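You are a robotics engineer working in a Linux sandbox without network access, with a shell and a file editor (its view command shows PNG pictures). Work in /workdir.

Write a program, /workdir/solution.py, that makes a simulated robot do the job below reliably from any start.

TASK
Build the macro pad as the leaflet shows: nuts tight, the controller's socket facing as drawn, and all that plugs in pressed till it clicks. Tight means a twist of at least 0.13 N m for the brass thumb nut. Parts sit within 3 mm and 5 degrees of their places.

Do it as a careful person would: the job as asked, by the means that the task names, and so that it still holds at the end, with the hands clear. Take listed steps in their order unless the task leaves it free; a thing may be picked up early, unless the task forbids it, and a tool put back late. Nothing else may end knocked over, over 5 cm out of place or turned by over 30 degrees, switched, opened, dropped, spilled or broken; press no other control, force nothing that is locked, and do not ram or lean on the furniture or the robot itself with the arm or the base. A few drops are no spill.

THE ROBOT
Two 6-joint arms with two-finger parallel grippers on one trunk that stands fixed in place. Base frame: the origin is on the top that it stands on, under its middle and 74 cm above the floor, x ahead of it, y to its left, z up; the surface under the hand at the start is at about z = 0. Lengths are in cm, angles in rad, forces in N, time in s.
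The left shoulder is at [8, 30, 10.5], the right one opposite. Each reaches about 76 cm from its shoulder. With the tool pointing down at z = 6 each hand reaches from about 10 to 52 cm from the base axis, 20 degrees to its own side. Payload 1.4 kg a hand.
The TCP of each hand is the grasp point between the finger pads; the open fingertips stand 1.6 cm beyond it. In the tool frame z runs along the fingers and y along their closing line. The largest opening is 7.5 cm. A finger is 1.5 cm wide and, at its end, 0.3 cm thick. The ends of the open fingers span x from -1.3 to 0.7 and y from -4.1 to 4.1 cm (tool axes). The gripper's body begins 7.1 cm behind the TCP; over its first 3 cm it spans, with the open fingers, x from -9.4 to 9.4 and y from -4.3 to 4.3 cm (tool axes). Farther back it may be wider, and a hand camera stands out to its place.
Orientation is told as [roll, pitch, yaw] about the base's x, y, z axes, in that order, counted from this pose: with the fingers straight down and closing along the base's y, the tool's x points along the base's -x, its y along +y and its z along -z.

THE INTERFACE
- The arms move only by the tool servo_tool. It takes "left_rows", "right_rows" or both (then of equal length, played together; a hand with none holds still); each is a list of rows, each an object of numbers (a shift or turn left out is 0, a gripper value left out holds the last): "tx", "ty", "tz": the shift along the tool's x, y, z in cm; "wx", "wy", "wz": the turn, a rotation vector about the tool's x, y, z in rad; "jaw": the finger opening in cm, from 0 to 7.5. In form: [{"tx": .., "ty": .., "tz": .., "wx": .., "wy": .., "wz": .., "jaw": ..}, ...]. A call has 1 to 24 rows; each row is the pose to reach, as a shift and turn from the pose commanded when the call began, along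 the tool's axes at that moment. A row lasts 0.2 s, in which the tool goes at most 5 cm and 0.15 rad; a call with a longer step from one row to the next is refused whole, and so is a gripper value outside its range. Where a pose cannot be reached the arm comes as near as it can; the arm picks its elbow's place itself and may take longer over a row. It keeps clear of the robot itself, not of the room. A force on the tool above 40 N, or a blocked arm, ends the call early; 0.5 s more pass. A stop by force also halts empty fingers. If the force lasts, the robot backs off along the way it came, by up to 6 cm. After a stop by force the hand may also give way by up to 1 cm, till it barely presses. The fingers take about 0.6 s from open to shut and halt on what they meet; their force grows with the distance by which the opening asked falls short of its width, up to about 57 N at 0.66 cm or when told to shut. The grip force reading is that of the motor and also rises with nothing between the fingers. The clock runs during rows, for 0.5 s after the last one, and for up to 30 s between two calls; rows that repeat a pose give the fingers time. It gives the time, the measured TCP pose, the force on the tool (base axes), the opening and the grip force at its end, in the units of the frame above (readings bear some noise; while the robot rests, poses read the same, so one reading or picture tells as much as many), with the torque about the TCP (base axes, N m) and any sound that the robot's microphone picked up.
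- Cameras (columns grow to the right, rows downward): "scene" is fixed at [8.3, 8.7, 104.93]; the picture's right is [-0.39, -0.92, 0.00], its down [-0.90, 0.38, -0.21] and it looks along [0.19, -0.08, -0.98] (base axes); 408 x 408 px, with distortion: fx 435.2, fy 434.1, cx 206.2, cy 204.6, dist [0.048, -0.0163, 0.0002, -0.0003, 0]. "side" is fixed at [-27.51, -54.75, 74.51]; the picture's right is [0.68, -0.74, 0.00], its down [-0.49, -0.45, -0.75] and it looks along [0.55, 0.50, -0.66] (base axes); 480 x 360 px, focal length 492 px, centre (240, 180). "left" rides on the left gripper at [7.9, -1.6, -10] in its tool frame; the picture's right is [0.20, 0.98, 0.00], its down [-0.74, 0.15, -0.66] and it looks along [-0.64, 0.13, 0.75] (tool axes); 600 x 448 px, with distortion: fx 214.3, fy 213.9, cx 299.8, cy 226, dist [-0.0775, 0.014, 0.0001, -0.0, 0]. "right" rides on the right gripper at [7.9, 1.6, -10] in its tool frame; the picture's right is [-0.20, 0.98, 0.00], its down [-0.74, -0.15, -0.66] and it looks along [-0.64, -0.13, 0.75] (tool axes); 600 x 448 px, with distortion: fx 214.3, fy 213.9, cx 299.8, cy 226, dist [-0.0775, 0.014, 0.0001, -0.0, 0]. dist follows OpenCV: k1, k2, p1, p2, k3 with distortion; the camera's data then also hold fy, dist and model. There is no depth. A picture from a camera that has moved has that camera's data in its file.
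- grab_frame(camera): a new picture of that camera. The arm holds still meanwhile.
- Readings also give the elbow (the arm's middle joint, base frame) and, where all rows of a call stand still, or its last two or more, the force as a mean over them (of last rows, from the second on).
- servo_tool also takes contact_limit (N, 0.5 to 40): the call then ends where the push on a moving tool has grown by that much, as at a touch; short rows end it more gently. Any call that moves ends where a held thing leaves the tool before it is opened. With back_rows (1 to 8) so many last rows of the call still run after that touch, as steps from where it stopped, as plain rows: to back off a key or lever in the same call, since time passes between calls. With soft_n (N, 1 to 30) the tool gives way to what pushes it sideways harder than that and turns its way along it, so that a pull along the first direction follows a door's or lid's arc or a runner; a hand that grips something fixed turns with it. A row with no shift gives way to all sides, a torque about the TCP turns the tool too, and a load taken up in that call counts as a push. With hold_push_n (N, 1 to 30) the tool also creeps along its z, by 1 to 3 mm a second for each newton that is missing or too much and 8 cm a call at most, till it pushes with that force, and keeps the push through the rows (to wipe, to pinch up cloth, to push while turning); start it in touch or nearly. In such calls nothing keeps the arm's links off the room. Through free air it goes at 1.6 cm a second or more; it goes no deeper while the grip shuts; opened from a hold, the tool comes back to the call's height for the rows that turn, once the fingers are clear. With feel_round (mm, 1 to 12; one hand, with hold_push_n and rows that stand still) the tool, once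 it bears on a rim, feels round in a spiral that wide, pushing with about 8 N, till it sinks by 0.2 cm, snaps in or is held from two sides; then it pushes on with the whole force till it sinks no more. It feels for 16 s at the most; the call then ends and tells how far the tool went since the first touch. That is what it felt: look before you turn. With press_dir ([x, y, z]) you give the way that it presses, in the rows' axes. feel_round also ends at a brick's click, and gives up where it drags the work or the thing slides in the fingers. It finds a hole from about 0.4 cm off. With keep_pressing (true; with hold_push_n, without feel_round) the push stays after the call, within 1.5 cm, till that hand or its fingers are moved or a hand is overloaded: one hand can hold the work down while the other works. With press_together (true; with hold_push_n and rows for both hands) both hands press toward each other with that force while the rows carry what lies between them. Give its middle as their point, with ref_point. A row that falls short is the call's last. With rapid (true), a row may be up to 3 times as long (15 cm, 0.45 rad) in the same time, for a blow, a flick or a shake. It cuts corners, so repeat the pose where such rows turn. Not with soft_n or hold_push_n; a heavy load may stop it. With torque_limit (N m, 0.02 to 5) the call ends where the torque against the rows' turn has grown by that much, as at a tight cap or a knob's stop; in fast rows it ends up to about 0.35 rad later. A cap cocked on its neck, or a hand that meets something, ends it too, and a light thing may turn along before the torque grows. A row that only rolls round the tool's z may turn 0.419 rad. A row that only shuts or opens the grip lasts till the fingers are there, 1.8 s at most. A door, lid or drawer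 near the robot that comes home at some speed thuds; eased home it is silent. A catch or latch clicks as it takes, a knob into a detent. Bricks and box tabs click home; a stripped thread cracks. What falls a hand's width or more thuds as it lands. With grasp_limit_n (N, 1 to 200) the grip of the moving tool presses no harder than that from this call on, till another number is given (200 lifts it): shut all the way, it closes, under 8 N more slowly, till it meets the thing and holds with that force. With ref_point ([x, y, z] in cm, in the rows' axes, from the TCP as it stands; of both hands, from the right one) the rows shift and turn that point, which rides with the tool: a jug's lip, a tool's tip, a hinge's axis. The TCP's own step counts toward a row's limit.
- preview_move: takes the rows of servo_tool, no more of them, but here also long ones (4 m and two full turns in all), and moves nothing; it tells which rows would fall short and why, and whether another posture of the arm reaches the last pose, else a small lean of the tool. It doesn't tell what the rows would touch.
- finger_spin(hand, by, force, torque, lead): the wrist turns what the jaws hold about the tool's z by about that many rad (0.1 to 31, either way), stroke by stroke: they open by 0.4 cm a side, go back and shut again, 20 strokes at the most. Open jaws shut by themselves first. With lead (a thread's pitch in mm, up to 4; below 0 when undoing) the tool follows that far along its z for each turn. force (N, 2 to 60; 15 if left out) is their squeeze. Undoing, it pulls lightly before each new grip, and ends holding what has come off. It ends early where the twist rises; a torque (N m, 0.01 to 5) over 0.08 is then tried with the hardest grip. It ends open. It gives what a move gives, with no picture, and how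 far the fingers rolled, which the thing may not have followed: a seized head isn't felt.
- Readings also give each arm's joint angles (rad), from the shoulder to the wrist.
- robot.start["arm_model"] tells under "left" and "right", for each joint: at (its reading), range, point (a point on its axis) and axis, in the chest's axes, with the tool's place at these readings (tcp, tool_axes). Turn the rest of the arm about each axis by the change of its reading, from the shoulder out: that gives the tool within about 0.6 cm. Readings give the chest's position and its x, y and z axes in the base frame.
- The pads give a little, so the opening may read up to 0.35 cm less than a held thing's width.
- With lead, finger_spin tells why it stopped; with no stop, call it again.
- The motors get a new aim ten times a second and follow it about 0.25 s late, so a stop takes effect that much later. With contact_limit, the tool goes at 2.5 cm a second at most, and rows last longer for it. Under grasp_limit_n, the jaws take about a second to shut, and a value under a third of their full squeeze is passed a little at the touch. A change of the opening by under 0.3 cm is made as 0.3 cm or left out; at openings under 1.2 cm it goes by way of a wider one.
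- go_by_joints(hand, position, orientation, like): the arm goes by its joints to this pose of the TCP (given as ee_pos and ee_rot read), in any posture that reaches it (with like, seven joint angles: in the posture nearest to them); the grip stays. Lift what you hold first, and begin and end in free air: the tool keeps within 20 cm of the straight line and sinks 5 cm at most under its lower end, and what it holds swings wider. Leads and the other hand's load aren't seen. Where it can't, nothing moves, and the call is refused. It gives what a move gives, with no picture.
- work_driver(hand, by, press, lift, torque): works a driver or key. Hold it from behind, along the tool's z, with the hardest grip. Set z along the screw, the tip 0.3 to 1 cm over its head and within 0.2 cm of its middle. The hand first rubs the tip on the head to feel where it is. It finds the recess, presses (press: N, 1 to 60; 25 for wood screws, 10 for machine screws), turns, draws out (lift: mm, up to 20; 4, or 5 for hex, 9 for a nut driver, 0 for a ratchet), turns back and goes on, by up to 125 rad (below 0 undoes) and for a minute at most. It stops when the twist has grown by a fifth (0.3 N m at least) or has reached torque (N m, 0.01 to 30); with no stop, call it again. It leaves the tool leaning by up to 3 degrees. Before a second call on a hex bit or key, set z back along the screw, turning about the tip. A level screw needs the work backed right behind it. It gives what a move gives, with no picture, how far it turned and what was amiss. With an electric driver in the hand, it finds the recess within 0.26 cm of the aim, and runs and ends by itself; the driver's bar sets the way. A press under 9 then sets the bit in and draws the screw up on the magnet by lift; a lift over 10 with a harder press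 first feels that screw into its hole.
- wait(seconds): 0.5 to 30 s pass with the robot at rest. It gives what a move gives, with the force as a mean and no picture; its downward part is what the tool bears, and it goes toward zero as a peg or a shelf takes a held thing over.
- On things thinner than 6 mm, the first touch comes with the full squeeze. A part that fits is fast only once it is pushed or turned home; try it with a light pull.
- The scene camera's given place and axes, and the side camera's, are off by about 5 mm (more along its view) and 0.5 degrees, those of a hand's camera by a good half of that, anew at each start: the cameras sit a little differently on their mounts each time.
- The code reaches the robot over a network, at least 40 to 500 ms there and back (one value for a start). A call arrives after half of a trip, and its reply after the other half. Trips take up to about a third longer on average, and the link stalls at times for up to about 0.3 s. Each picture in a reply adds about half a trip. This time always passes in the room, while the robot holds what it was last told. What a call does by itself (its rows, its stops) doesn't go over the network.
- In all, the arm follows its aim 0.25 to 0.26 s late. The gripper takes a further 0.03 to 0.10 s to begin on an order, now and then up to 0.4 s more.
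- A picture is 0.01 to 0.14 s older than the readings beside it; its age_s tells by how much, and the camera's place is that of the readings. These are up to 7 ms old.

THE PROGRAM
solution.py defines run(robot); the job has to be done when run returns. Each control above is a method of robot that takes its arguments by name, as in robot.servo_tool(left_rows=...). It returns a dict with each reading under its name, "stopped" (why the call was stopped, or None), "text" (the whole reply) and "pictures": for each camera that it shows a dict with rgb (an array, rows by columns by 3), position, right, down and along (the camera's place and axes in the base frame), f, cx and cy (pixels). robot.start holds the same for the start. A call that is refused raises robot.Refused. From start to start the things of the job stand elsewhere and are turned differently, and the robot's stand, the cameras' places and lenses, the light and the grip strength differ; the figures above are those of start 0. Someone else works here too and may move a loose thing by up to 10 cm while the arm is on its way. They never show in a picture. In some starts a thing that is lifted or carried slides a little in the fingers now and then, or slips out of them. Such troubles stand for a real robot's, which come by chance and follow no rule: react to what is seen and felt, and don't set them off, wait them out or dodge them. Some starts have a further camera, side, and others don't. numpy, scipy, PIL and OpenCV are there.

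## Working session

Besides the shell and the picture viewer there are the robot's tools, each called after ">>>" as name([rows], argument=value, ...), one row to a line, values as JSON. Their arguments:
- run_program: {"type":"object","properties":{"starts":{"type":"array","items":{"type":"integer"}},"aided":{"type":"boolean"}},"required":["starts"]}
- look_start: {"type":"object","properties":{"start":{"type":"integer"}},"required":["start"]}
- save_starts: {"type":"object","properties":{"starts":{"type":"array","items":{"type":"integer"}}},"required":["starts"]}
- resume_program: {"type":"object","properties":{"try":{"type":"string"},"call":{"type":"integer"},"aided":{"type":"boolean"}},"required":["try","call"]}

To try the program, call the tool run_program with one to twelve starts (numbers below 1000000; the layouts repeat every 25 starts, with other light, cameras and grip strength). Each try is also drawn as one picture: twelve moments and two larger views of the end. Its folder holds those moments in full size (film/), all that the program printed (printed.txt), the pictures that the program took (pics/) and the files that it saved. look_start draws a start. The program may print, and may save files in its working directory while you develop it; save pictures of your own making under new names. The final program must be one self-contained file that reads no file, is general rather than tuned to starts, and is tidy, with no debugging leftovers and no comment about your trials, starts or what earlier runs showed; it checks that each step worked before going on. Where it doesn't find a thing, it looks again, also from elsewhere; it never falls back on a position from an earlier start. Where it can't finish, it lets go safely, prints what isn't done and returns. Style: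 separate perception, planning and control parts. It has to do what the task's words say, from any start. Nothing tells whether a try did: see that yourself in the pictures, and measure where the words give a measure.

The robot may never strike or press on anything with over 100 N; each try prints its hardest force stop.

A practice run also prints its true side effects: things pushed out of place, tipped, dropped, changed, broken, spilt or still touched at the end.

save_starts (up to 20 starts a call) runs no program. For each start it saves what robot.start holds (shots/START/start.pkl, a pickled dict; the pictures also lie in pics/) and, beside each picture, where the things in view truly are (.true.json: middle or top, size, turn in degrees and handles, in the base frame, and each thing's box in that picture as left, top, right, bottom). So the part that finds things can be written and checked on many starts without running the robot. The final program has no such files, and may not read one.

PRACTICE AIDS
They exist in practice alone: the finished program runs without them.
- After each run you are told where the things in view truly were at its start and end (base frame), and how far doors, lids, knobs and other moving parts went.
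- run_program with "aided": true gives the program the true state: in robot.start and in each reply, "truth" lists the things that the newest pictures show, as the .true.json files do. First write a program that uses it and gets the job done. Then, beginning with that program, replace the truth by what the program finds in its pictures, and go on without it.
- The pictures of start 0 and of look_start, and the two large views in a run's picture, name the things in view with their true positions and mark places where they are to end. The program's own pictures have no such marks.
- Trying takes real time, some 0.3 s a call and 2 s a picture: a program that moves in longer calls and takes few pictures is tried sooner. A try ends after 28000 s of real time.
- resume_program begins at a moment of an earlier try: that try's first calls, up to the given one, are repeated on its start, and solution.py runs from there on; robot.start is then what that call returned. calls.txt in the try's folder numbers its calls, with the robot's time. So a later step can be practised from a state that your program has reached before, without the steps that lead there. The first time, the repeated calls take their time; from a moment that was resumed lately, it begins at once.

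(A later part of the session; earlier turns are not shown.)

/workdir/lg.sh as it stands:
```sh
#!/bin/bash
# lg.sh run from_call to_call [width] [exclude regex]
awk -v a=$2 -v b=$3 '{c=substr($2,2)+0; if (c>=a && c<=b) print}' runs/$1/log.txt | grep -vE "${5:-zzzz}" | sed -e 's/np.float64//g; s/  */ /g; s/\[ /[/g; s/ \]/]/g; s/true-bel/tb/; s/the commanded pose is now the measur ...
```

View /workdir/runs/059_start40/film.png

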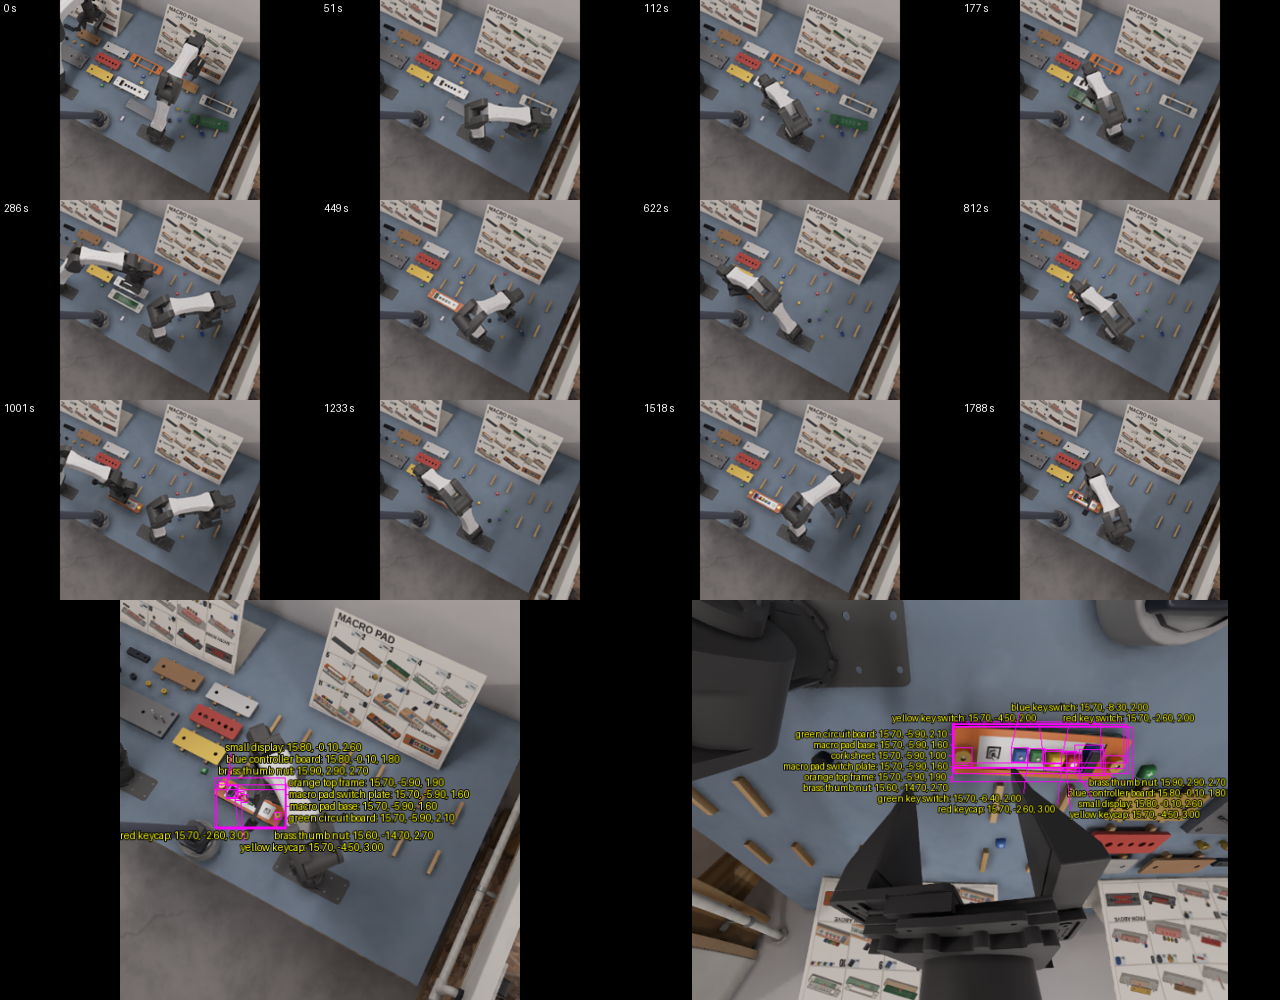

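```bash
cd /workdir && ./lg.sh 059_start40 0 600 300 | grep -E "table"; cat src/40_scene.py
```

```text
 73.2 c35 table -66.0 9 leaflet 49.0
 433.9 c260 table -66.0 9 leaflet 49.0
# ================================================================ perception: the whole table

ON_PAD = np.array([0.2, 0.2, 0.05, 0.003, 0.003, 0.01])      # how far the pad may be from where it was last seen


def table_end(views):
    """The y at which the table ends on the right, as far as the right hand has seen it."""
    grid = Grid(1.0, (0, 48), (-110, -28))
    rgb, worth = mosaic([view for view in views if view.body.side == "right"], grid, 0.0)
    seen = worth > 0.8
    share = (table_like(tones(rgb)) & seen).sum(0) / np.maximum(seen.sum(0), 8)
    bare = np.convolve(share, np.ones(3) / 3, "same") < 0.15
    return float(grid.y[0, np.nonzero(bare[:-1])[0].max(initial=0)] + 2)


def lies_at(frame, place):
    """Whether a plate seen at this pose lies flat at that place."""
    gap = twist_of(inverse(place) @ frame)
    return norm(gap[:2]) < 0.4 and gap[2] < 0.3 and norm(gap[3:]) < 0.04


class Scene:
    """All that the views have told about the table."""

    def __init__(self, bodies):
        self.atlas = Atlas(bodies)
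        self.views = []              # those that tell where the table is bare
        self.marks = {}              # plate: Landmark, for the plates that lie open to view
        self.finds = []              # what looks like loose small parts
        self.last_seen = {}          # thing: pose, for things that are lost
        self.unsteady = set()        # parts that may have toppled
        self.refuted = collections.defaultdict(list)      # plate: poses at which a close look did not show it
        self.top = None              # the pad's highest layer so far
        self.pad_in_top = None       # the pad's frame, whose origin is the middle of its foot, in that layer's
        self.table_end = -40.0       # y of the table's right edge; other furniture stands beyond it
        self.kit_end = 40.0          # y beyond which things belong to another job
        self.leaflets = np.array([(47.0, y) for y in range(-100, 60, 2)])      # points along the leaflets' feet

    @property
    def pad(self):
        return levelled(self.marks[self.top].frame @ self.pad_in_top, 0)

    def in_kit(self, x, y, slack=0.0):
        return (x > -3) & (x < 62) & (y > self.table_end) & (y < self.kit_end + slack)

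    def calibrate(self, views):
        """Finds the arms' errors and the plates in the views of a first survey."""
        self.views, self.atlas.views = list(views), list(views)
        for body in self.atlas.bodies:
            body.mount = shifted(*camera_shift([view for view in views if view.body is body])) @ body.mount
        for view in views:
            view.update()
            view.mask_robot()
        self.atlas.settle_ties(tie_points(views))
        self.table_end = table_end(views)
        for _ in range(2):
            for plate in (TOP_FRAME, SWITCH_PLATE, BOARD, SPACER, CORK, BASE):
                if plate not in self.marks or not self.marks[plate].sightings:
                    self.marks.pop(plate, None)
                    self.find_plate(plate, views)
                if plate is TOP_FRAME and plate in self.marks:
                    self.kit_end = self.marks[plate].frame[1, 3] + 14
            for plate, mark in self.marks.items():
                sightings = [Sighting(view, plate, mark.frame, 0.3) for view in best_views(views, mark.frame, 12)]
                mark.sightings = [sighting for sighting in sightings if sighting.good]
            self.atlas.settle(4)
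        self.take_stock(views)

    def take_stock(self, views):
        """Finds the small parts and the leaflets in the views of a whole survey."""
        self.views, self.finds = list(views), []
        grid = Grid(1.0, (43, 64), (self.table_end + 2, 50))
        points = grid.points(0.3)
        blocked = (~self.vacant(points) & (self.heights(points, 1.0) == 0)).astype(np.uint8)
        blocked = cv2.morphologyEx(blocked, cv2.MORPH_CLOSE, np.ones((3, 3)))
        blocked = cv2.morphologyEx(blocked, cv2.MORPH_OPEN, np.ones((9, 15)))
        blocked[-1] = 1
        self.leaflets = np.c_[grid.x[blocked.argmax(0), 0] - 1.0, grid.y[0]]
        self.find_parts(PARTS, views)

    def find_plate(self, plate, views, slack=0.0):
        known = [(other, mark.frame) for other, mark in self.marks.items()]
        frame = find_plate(views, plate, lambda x, y: self.in_kit(x, y, slack) & (x < 54), known, self.refuted[plate],
                           plate in self.last_seen)
        if frame is not None:
            self.note(plate, turned_like(plate, frame, self.last_seen[plate]) if plate in self.last_seen else frame)

    def find_parts(self, parts, views, near=None):
        def allowed(x, y):
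            printed = x > np.interp(y, *self.leaflets.T[::-1]) + 4      # on a leaflet
            return ~printed & (self.in_kit(x, y) if near is None else self.in_kit(x, y, 10) & (np.hypot(x - near[0, 3], y - near[1, 3]) < 14))

        for view in views:
            self.mask_pad(view)
        shades = sorted({part.shades[0] for part in parts} | ({"black"} if DISPLAY in parts else set()))
        fresh = find_parts(views, shades, allowed, [part for part in parts if part.toppled and part in self.unsteady])
        self.finds = fresh + [old for old in self.finds if all(distance(old.frame, new.frame) > 1.4 for new in fresh)]

    def search(self, thing, views, near):
        """Looks for a lost thing in these views, near a place or everywhere."""
        if thing in LAYERS:
            self.find_plate(thing, views, 10.0)
        else:
            self.find_parts((thing,), views, near)

    def note(self, plate, frame):
        """Takes a plate as a landmark from now on."""
        heights = (plate.thickness,) if plate is BASE else (plate.thickness, STICK_TOP + plate.thickness)
        self.marks[plate] = Landmark(frame, (LAYER_TOP[plate],) if plate is self.top else heights)
        self.atlas.landmarks.append(self.marks[plate])

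    def note_top(self, plate, frame, pad):
        """Takes a plate as the pad's highest layer."""
        self.marks.pop(self.top, None)
        self.top, self.pad_in_top = plate, inverse(levelled(frame, LAYER_TOP[plate])) @ pad
        self.note(plate, frame)

    def note_laid(self, plate, frame, pad, view):
        """Takes a plate as the pad's highest layer if the view shows it at this pose; False if it does not."""
        sighting = Sighting(view, plate, frame, 0.3)
        if not sighting.good or not lies_at(sighting.frame, frame):
            return False
        seen = levelled(sighting.frame, frame[2, 3])
        self.note_top(plate, seen, blend(pad, seen @ inverse(frame) @ pad, 0.5))
        return True

    def expect(self, thing, frame):
        """Notes that a thing has been put at this pose; one that may topple has to be looked at again."""
        self.last_seen[thing.whole] = frame
        if thing in LAYERS:
            self.note(thing, frame)
        elif not thing.whole.toppled:
            self.finds.append(Find(thing, 1.0, frame))

    def lose(self, thing, frame):
        """Forgets that a thing is at this pose."""
        self.last_seen[thing.whole] = frame
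        self.marks.pop(thing, None)
        self.finds = [find for find in self.finds if find.part.whole is not thing.whole or distance(find.frame, frame) > 1.4]

    def finds_of(self, part):
        """What looks like a part, upright or toppled, the likeliest first."""
        return sorted((find for find in self.finds if find.part.whole is part), key=lambda find: -find.score)

    def sure_finds(self, part):
        """The likeliest of those, as many as the kit has of the part."""
        return self.finds_of(part)[:2 if part is NUT else 1]

    def whereabouts(self, thing):
        """A thing's pose; None if it is not known."""
        if thing in LAYERS:
            return self.marks[thing].frame if thing in self.marks else None
        return next((find.frame for find in self.finds_of(thing)), None)

    def hindrance(self, thing):
        """What has to be moved before a thing can be taken: a plate that lies on it, or its own toppled form; or None."""
        if thing in LAYERS:
            return self.lying_on(thing)
        form = self.finds_of(thing)[0].part
        return None if form is thing else form

    def confirm(self, thing, frame, view):
        """A thing's pose as a close view shows it; None if it is not where it was thought to be."""
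        if thing in LAYERS:
            sighting = Sighting(view, thing, frame, 0.3)
            if sighting.good and (thing.turns > 1 or facing([view], thing, sighting.frame) > -0.15):
                return sighting.frame
            self.refuted[thing].append(frame)
            self.lose(thing, frame)
            return None
        self.lose(thing, frame)
        self.unsteady |= {thing} & {DISPLAY}
        self.find_parts((thing.whole,), [view], frame)
        upright = thing in PARTS
        near = [turned_like(thing, find.frame, frame) for find in self.finds_of(thing.whole) if (find.part in PARTS) == upright]
        weights = np.repeat([1, 4 if upright else 2], 3)
        return next((seen for seen in near if norm(twist_of(inverse(frame) @ seen) * weights) < 1.0), None)

    def add(self, view):
        """Takes in a new view."""
        self.views.append(view)
        self.atlas.views.append(view)
        for plate, mark in self.marks.items():
            if best_views([view], mark.frame, 1):
                sighting = Sighting(view, plate, mark.frame, 0.2)
                if sighting.good:
                    mark.sightings.append(sighting)
        self.atlas.settle(1)
        for old in self.atlas.views[-20:-1]:
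            old.forget()
        for old in self.atlas.views[:-20]:
            old.retire()

    def pad_in(self, view):
        """The pad's frame as a view shows it, and whether it shows that well; None if the pad is not where it was."""
        frame = self.marks[self.top].frame
        fit = Fit([view], self.top, frame, ON_PAD, (6, 4, 3, 2, 2))
        if fit.refuted:
            self.lose(self.top, frame)
            return None, False
        if fit.good and norm(twist_of(inverse(frame) @ fit.frame) * [1, 1, 0, 0, 0, 8]) > 0.3:
            self.note(self.top, fit.frame)
        return levelled(fit.frame, fit.frame[2, 3]) @ self.pad_in_top, fit.good

    def mask_pad(self, view):
        if self.top in self.marks:
            view.mask_solid(carry(self.pad, np.vstack([slab(HALF_LENGTH + 0.2, HALF_WIDTH + 0.2, 0, LAYER_TOP[self.top]),
                                                       slab(POST_U + 1, 1.5, PAD_TOP)])))

    def things(self):
        """Each thing whose pose is known, with that pose."""
        return ([(plate, mark.frame) for plate, mark in self.marks.items()]
                + [(find.part, find.frame) for part in PARTS for find in self.sure_finds(part)])

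    def heights(self, points, margin, but=()):
        """How high the known things, but for these, reach within a margin of these points."""
        tops = np.zeros(points.shape[:-1])
        for thing, frame in self.things():
            if thing not in but:
                inside, above = over(thing, frame, points, margin)
                if inside.any():
                    tops = np.maximum(tops, inside * (self._pad_heights(points, margin) if thing is self.top else
                                                      points[..., 2] - above + thing.relief(carry(inverse(frame), points), margin)))
        return tops

    def _pad_heights(self, points, margin):
        local = carry(inverse(self.pad), points)
        tops = [LAYER_TOP[plate] + plate.relief(local, margin) for plate in LAYERS[:LAYERS.index(self.top) + 1]]
        return np.max(tops + [PAD_TOP * (np.abs(local[..., 1]) < 1.8 + margin) * (self.top is TOP_FRAME)], 0)

    def lying_on(self, plate):
        """The loose plate that lies on this one, if there is any."""
        points = carry(self.marks[plate].frame, [(u, v, 0) for u in np.linspace(-9.8, 9.8, 21) for v in (-2.6, 0, 2.6)])
        for other, mark in self.marks.items():
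            inside, above = over(other, mark.frame, points, 0.0)
            if other not in (plate, self.top) and inside.any() and np.median(above[inside]) < 0:
                return other
        return None

    def vacant(self, points):
        """Whether some view sees bare table through each of these points."""
        return np.any([view.ground_at(points) == BARE for view in self.views], 0)

    def occupied(self, points, thing, frame):
        """Whether some view sees something through each of these points that is not this thing."""
        seen = np.zeros(points.shape[:-1], bool)
        levels = np.linspace(0, frame[2, 3] + thing.relief(np.zeros(3), 20.0), 4)
        for view in self.views:
            eye = view.camera[:3, 3]
            own = [over(thing, frame, eye + (points - eye) * (level - eye[2]) / (points[..., 2:] - eye[2]), 0.3)[0] for level in levels]
            seen |= (view.ground_at(points) == TAKEN) & ~np.any(own, 0)
        return seen
```

```bash
cd /workdir && cat src/34_atlas.py src/33_parts.py
```

```text
# ================================================================ perception: the arms' errors

TIE_HEIGHT = 1.0
VIEW_NOISE = np.array([0.04] * 3 + [0.0025] * 3)      # what the arm's model leaves open in any one view


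def tie_points(views):
    """Corners that two views both show: (view, other view, pixels in the one, pixels in the other)."""
    grid, half, reach = Grid(0.2, (-4, 50), (-90, 50)), 10, 18
    points, maps = grid.points(TIE_HEIGHT), []
    for view in views:
        pixels = view.project(points)
        clear = view.shows(pixels, 3) & (view.sharpness(points) > 3.5)
        flat = np.clip(sample(view.rgb, pixels), 0, 255).astype(np.uint8) * clear[..., None]
        clear = cv2.erode(clear.astype(np.uint8), np.ones((2 * half + 1,) * 2), borderValue=0)
        strength = sum(cv2.cornerMinEigenVal(np.ascontiguousarray(flat[..., c]), 7) for c in range(3)) * clear
        peaks = np.argwhere((strength == cv2.dilate(strength, np.ones((15, 15)))) & (strength > 1.5e-3))
        maps.append((flat, clear, peaks))
        view.forget()
    ties = []
    for i, j in itertools.combinations(range(len(views)), 2):
        (flat, _, peaks), (other, clear, _), pairs = maps[i], maps[j], []
        for row, column in peaks[clear[tuple(peaks.T)] > 0]:
            top, left = max(row - half - reach, 0), max(column - half - reach, 0)
            patch = flat[row - half:row + half + 1, column - half:column + half + 1]
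            score = cv2.matchTemplate(other[top:row + half + reach + 1, left:column + half + reach + 1],
                                      patch, cv2.TM_CCOEFF_NORMED)
            _, best, _, at = cv2.minMaxLoc(score)
            if best > 0.7 and cv2.circle(score, at, 6, -1, -1).max() < best - 0.08:
                pairs.append([(column, row), (left + at[0] + half, top + at[1] + half)])
        if pairs:
            places = np.insert(grid.place(pairs), 2, TIE_HEIGHT, -1)
            ties.append((views[i], views[j], views[i].project(places[:, 0]), views[j].project(places[:, 1])))
    return ties


class Landmark:
    """A plate that stays where it is while views are taken of it."""

    def __init__(self, frame, rest_heights=()):
        self.frame, self.rest_heights, self.sightings = frame, rest_heights, []


class Atlas:
    """Finds the arms' errors, and the landmarks' poses with them, from what the views agree on."""

    def __init__(self, bodies):
        self.bodies, self.views, self.landmarks = bodies, [], []
        self.size = len(Body.SPREAD)

    def _span(self, view):
        first = self.bodies.index(view.body) * self.size
        return slice(first, first + self.size)

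    def _step(self, curvature, slope):
        """Adds what is known of the errors beforehand, and moves them to where all agrees best."""
        count = len(self.bodies) * self.size
        firmness = np.tile(Body.SPREAD ** -2, len(self.bodies))
        curvature[np.arange(count), np.arange(count)] += firmness
        slope[:count] += firmness * np.concatenate([body.errors for body in self.bodies])
        for index, body in enumerate(self.bodies):      # straight ahead of an arm, its readings are out by millimetres only
            span, ahead = slice(index * self.size, (index + 1) * self.size), np.r_[body.chain.foot + [34, 0], 12]
            effect = (adjoint(shifted(*-ahead)) @ body.error_twists(tool_pose(ahead)))[:3]
            curvature[span, span] += effect.T @ effect / 0.5 ** 2
            slope[span] += effect.T @ (body.hand(tool_pose(ahead))[:3, 3] - ahead) / 0.5 ** 2
        step = -np.linalg.solve(curvature, slope)
        for body, change in zip(self.bodies, step[:count].reshape(-1, self.size)):
            body.errors += change
        for view in self.views:
            view.update()
        return step[count:]

    def settle_ties(self, ties):
        """A first calibration, to a few millimetres."""
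        count = len(self.bodies) * self.size
        for scale in (2.0, 1.2, 0.8, 0.5, 0.35, 0.25, 0.2):
            twists = {id(view): view.body.error_twists(view.reading) for view in self.views}
            curvature, slope = np.zeros((count, count)), np.zeros(count)
            for first, second, *pixels in ties:
                gap, parallax, effect = 0, 0, np.zeros((len(pixels[0]), 2, count))
                for view, seen, sign in zip((first, second), pixels, (1, -1)):
                    spot = view.on_plane(seen, TIE_HEIGHT)
                    lean = (spot - view.camera[:3, 3])[:, :2] / (TIE_HEIGHT - view.camera[2, 3])
                    twist = twists[id(view)]
                    moved = twist[:3] + np.cross(twist[3:].T, spot[:, None]).transpose(0, 2, 1)
                    effect[:, :, self._span(view)] += sign * (moved[:, :2] - lean[:, :, None] * moved[:, 2:])
                    gap, parallax = gap + sign * spot[:, :2], parallax + sign * lean
                firm = np.linalg.inv(scale ** 2 * np.eye(2) + 0.6 ** 2 * parallax[:, :, None] * parallax[:, None])
                firm /= 1 + np.einsum("ni,nij,nj->n", gap, firm, gap)[:, None, None]
                curvature += np.einsum("nia,nib->ab", effect, firm @ effect, optimize=True)
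                slope += np.einsum("nia,nij,nj->a", effect, firm, gap)
            self._step(curvature, slope)

    def settle(self, rounds=3):
        """The fine calibration, from the plates' outlines."""
        count = len(self.bodies) * self.size
        total = count + 6 * len(self.landmarks)
        twists = {id(view): view.body.error_twists(view.reading) for view in self.views}
        for _ in range(rounds):
            curvature, slope = np.zeros((total, total)), np.zeros(total)
            for index, mark in enumerate(self.landmarks):
                own = slice(count + 6 * index, count + 6 * index + 6)
                into_mark = adjoint(inverse(mark.frame))
                for sighting in mark.sightings:
                    firm, pull = sighting.linearised(mark.frame)
                    span, effect = self._span(sighting.view), -into_mark @ twists[id(sighting.view)]
                    curvature[own, own] += firm
                    curvature[own, span] += firm @ effect
                    curvature[span, own] += effect.T @ firm
                    curvature[span, span] += effect.T @ firm @ effect
                    slope[own] += pull
                    slope[span] += effect.T @ pull
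                firm, pull = resting(mark.frame, mark.rest_heights)
                curvature[own, own] += firm
                slope[own] += pull
            for mark, step in zip(self.landmarks, self._step(curvature, slope).reshape(-1, 6)):
                mark.frame = mark.frame @ twisted(step)


def resting(frame, heights):
    """Curvature and slope that draw a plate that is nearly level to the nearest height at which it can rest."""
    gap = np.zeros(6)
    spread = np.array([3.0, 3.0, 3.0, 0.5, 0.5, 0.5])
    if len(heights) and tilt_of(frame) < 0.06:
        lean = frame[:3, :3].T @ UP
        gap[2:5] = min((frame[2, 3] - height for height in heights), key=abs), lean[1], -lean[0]
        spread[2:5] = 0.03, 0.004, 0.002
    firm = np.diag(1 / (spread ** 2 + gap ** 2))
    return firm, firm @ gap


# ================================================================ perception: small parts

BLOB_HEIGHT = 0.75
ON_TABLE = np.array([0.5, 0.5, 0.03, 0.005, 0.005, 0.3])      # how far a part on the table may be from a first guess
IN_HAND = np.array([0.2, 0.2, 0.03, 0.001, 0.001, 0.001])     # the same in the fingers, which square it up

PAINT_WEIGHTS = np.array([0.3, 1.5, 2.0])                    # hue counts most, since shadows and glare change the brightness

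Find = collections.namedtuple("Find", "part score frame")


def find_blobs(view, shade):
    """The places of the patches of a shade that are about as large as a small part."""
    low, high = np.array(SHADES[shade], np.float32).T
    mask = cv2.inRange(view.tones, low - TONE_BLUR / 2, high + TONE_BLUR / 2) & (255 * (view.clearance > 2)).astype(np.uint8)
    _, _, stats, middles = cv2.connectedComponentsWithStats(cv2.morphologyEx(mask, cv2.MORPH_CLOSE, np.ones((5, 5))))
    places = view.on_plane(middles[1:], BLOB_HEIGHT)
    scales = view.lens.focal[0] / carry(inverse(view.camera), places)[:, 2]
    areas, spans = stats[1:, 4] / scales ** 2, stats[1:, 2:4].max(1) / scales
    return places[(areas > 0.35) & (stats[1:, 4] > 8) & (spans < 6.5) & (view.sharpness(places) > 3)]


def closest_views(views, place, count):
    """The views that show a small place best."""
    ring = place + disc(1.2, 0)[::3]
    worth = np.array([view.sharpness(place) * (view.camera[2, 3] / norm(view.camera[:3, 3] - place))
                      * view.shows(view.project(ring), 3).mean() ** 2 for view in views])
    return [views[i] for i in np.argsort(-worth)[:count] if worth[i] > max(1.0, 0.55 * worth.max())]


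def resemblance(view, part, frame):
    """How well a drawing of the part's colour at this pose matches the view: 1 at best."""
    pixels = view.project(carry(frame, part.corners))
    corner = np.floor(pixels.min(0)) - 4
    width, height = np.minimum(np.ceil(pixels.max(0)) + 5 - corner, 200).astype(int)
    drawing = np.zeros((3 * height, 3 * width), np.uint8)
    for solid, value in [(part.corners, 255)] + [(solid, 0) for solid in part.trim]:
        fill_hull(drawing, 3 * (view.project(carry(frame, solid)) - corner) + 1, value)
    drawn = cv2.GaussianBlur(cv2.resize(drawing, (width, height), interpolation=cv2.INTER_AREA) / 255, (0, 0), 1.0)
    window = np.stack(np.meshgrid(np.arange(width), np.arange(height)), -1) + corner
    shown, rgb = view.shows(window, 2), sample(view.rgb, window)
    drawn, tone = drawn[shown], tones(rgb[shown])
    own = likeness(tone, part.shades[0]) * drawn
    if own.sum() < 1:
        return 0.0
    tint = (tone - NEUTRAL) * ([1, 0, 0] if part is KNOB else [0, 1, 2])
    usual = own @ tint / own.sum()
    seen = np.clip(tint @ usual / (usual @ usual), 0, 1)
    for shade in part.shades[1:]:
        seen = np.maximum(seen, drawn * likeness(tone, shade))
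    return (1 - ((seen - drawn) ** 2).sum() / (drawn ** 2).sum()) * min(1.0, own.sum() / drawn.sum() / part.share)


def fit_part(views, part, place):
    """The pose on the table near a place at which a part best matches the views."""
    fits = []
    for yaw in np.arange(0, math.pi / max(part.turns // 2, 1), 0.53) if part.turns else [0]:
        fit = Fit(views, part, flat_pose(*place[:2], 0, yaw), ON_TABLE, (8, 5, 4, 3, 2))
        for turned in (fit.frame, fit.frame @ HALF_TURN) if part.turns == 1 else (fit.frame,):
            looks = np.mean(sorted(resemblance(view, part, turned) for view in views)[-2:])
            fits.append((0.75 * looks + 0.25 * fit.agreeing / max(fit.shown, 20), levelled(turned, 0)))
    return Find(part, *max(fits, key=lambda fit: fit[0]))


class Patch:
    """The piece of a view round a small part, to which paintings of the part are compared."""

    def __init__(self, view, shade, place):
        pixels = view.project(place + disc(2.1, -0.3, 0.5))
        self.view, self.corner = view, np.floor(pixels.min(0))
        self.size = np.minimum(np.ceil(pixels.max(0)) - self.corner, 160).astype(int)
        window = np.stack(np.meshgrid(*map(np.arange, self.size)), -1) + self.corner
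        rgb, self.shown = sample(view.rgb, window), view.shows(window, 2)
        self.tones = tones(rgb)
        own, bare = likeness(self.tones, shade) * self.shown + 1e-6, table_like(self.tones) * self.shown + 1e-6
        own *= np.linalg.norm(self.tones[..., 1:], axis=-1) ** 4
        own, bare = (np.tensordot(weights, rgb, 2) / weights.sum() for weights in (own, bare))
        self.paints = np.array([bare, own, [0.25 * bare[0]] * 3, [1.5 * bare[0]] * 3], np.float32)
        self.weights = PAINT_WEIGHTS / max(norm(tones(own)[1:]), 0.3)
        self.blank = self.misfit(self.paints[0])

    def misfit(self, painting):
        square = (((self.tones - tones(painting)) * self.weights) ** 2).sum(-1)[self.shown]
        return (square / (square + 1)).sum()

    def gain(self, thing, frame):
        """How much better the thing at this pose explains the patch than bare table does, in square cm."""
        to_camera = inverse(self.view.camera) @ frame @ thing.lie
        canvas = np.zeros((3 * self.size[1], 3 * self.size[0]), np.uint8)
        for solid, paint in thing.solids[::1 if inverse(to_camera)[2, 3] > 0.6 else -1]:
            fill_hull(canvas, 3 * (self.view.lens.project(carry(to_camera, solid)) - self.corner) + 1, paint)
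        painting = cv2.GaussianBlur(cv2.resize(self.paints[canvas], tuple(self.size), interpolation=cv2.INTER_AREA), (0, 0), 1.0)
        return (self.blank - self.misfit(painting)) * (to_camera[2, 3] / self.view.lens.focal[0]) ** 2


def fit_stance(patches, thing, place):
    """The pose on the table near a place at which a painting of a thing best matches the patches, with its gain."""
    def climb(gain, spot, strides):
        for stride in strides:
            for _ in range(4):
                tries = [spot + way * stride * axis for axis in np.eye(3) for way in (1, -1)]
                better, there = max(((worth(other), other) for other in tries), key=lambda pair: pair[0])
                if better <= gain:
                    break
                gain, spot = better, there
        return gain, spot

    def worth(spot):
        return np.mean([patch.gain(thing, flat_pose(spot[0], spot[1], 0, 0.7 * spot[2])) for patch in patches])

    starts = [np.r_[place[:2], yaw / 0.7] for yaw in np.arange(0, 2 * math.pi / thing.turns, math.pi / 6)]
    rough = sorted((climb(worth(spot), spot, (0.3,)) for spot in starts), key=lambda pair: -pair[0])
    gain, spot = max((climb(*pair, (0.15, 0.07, 0.03)) for pair in rough[:3]), key=lambda pair: pair[0])
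    return gain, flat_pose(spot[0], spot[1], 0, 0.7 * spot[2])


def find_toppled(views, part, place):
    """How a part lies at a place if it has toppled there; None if it has not."""
    patches = [Patch(view, part.shades[0], place) for view in views]
    upright = max(fit_stance(patches, other, place)[0] for other in PARTS if other.solids and other.shades == part.shades)
    gain, frame, form = max(((*fit_stance(patches, form, place), form) for form in part.toppled), key=lambda fit: fit[0])
    return Find(form, 0.8, frame) if gain > max(0.4, upright * (1.1 if part is DISPLAY else 0.92)) else None


def find_parts(views, shades, allowed, unsteady):
    """For each patch of these shades in an allowed place, the part that it is most like; unsteady parts may have toppled."""
    finds = []
    for shade in shades:
        places = np.vstack([find_blobs(view, shade) for view in views])
        places = places[allowed(places[:, 0], places[:, 1])]
        while len(places):
            close = np.linalg.norm(places[:, None] - places, axis=-1) < 1.0
            place = np.median(places[close[close.sum(1).argmax()]], 0)
            places = places[np.linalg.norm(places - place, axis=1) > 1.6]
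            near = closest_views(views, place, 3)
            if near:
                fits = [fit_part(near, part, place) for part in PARTS if shade in part.shades]
                finds.append(max(fits, key=lambda find: find.score))
                finds += filter(None, (find_toppled(near, part, place) for part in unsteady if shade == part.shades[0]))
    kept = []
    for find in sorted(finds, key=lambda find: (find.part in PARTS, -find.score)):
        if find.score > find.part.least and all(distance(find.frame, other.frame) > 1.4 for other in kept):
            kept.append(find)
    return kept


def in_hand(view, thing, guess):
    """The pose of a thing in the fingers; None if the view does not show it well."""
    if thing in LAYERS:
        fit = Sighting(view, thing, guess, 0.3)
        if fit.good:
            return fit.frame
        lengthwise = (inverse(fit.frame) @ guess)[0, 3]      # with both ends hidden, the view can't tell this
        return fit.frame @ shifted(x=lengthwise) if fit.agreeing >= max(45, 0.6 * fit.shown) else None
    fit = Fit([view], thing, guess, IN_HAND, (5, 3, 2, 2))
    if fit.agreeing < 0.3 * fit.shown:      # it may have slid along the pads
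        guesses = [shifted(*slide * view.hand[:3, 0]) @ guess for slide in (-0.8, -0.4, 0.4, 0.8)]
        fit = max((Fit([view], thing, slid, IN_HAND, (5, 3, 2, 2)) for slid in guesses), key=lambda fit: fit.agreeing)
    return fit.frame if fit.agreeing >= max(7, 0.65 * fit.shown) else None
```

```bash
cd /workdir && ls && wc -l src/*.py && ls runs | tail -20
```

```text
__pycache__
build.sh
ck.py
col.py
dev.py
devtail.py
ed.py
fing.py
harness.py
leaf.py
lg.sh
lib.py
mkdev.sh
mkexp.sh
pics
prep.py
rec.py
runs
shots
show.py
snap
solution.py
src
src_old4
src_old5
src_old6
src_old7
st.py
start0
study1.py
study2.py
study3.py
t.py
t2.py
t2b.py
t3.py
t4.py
t5.py
t6.py
tab.py
tmp
toff.py
toff2.py
tpa.py
tparts.py
tpb.py
tpc.py
tplan.py
v
vw.py
    12 src/00_head.py
   106 src/10_geometry.py
   173 src/20_kinematics.py
   205 src/25_kit.py
   256 src/30_view.py
   199 src/32_plates.py
   161 src/33_parts.py
   131 src/34_atlas.py
   254 src/40_scene.py
   200 src/50_room.py
   440 src/55_grasps.py
   165 src/60_arm.py
   284 src/65_handler.py
   317 src/70_job.py
  2903 total
053_start4
054_start4
055_start4
056_start4
057_start4
058_start4
059_start31
059_start35
059_start39
059_start40
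059_start41
059_start42
059_start43
059_start44
059_start45
059_start47
059_start49
059_start51
060_start39
061_start39
```

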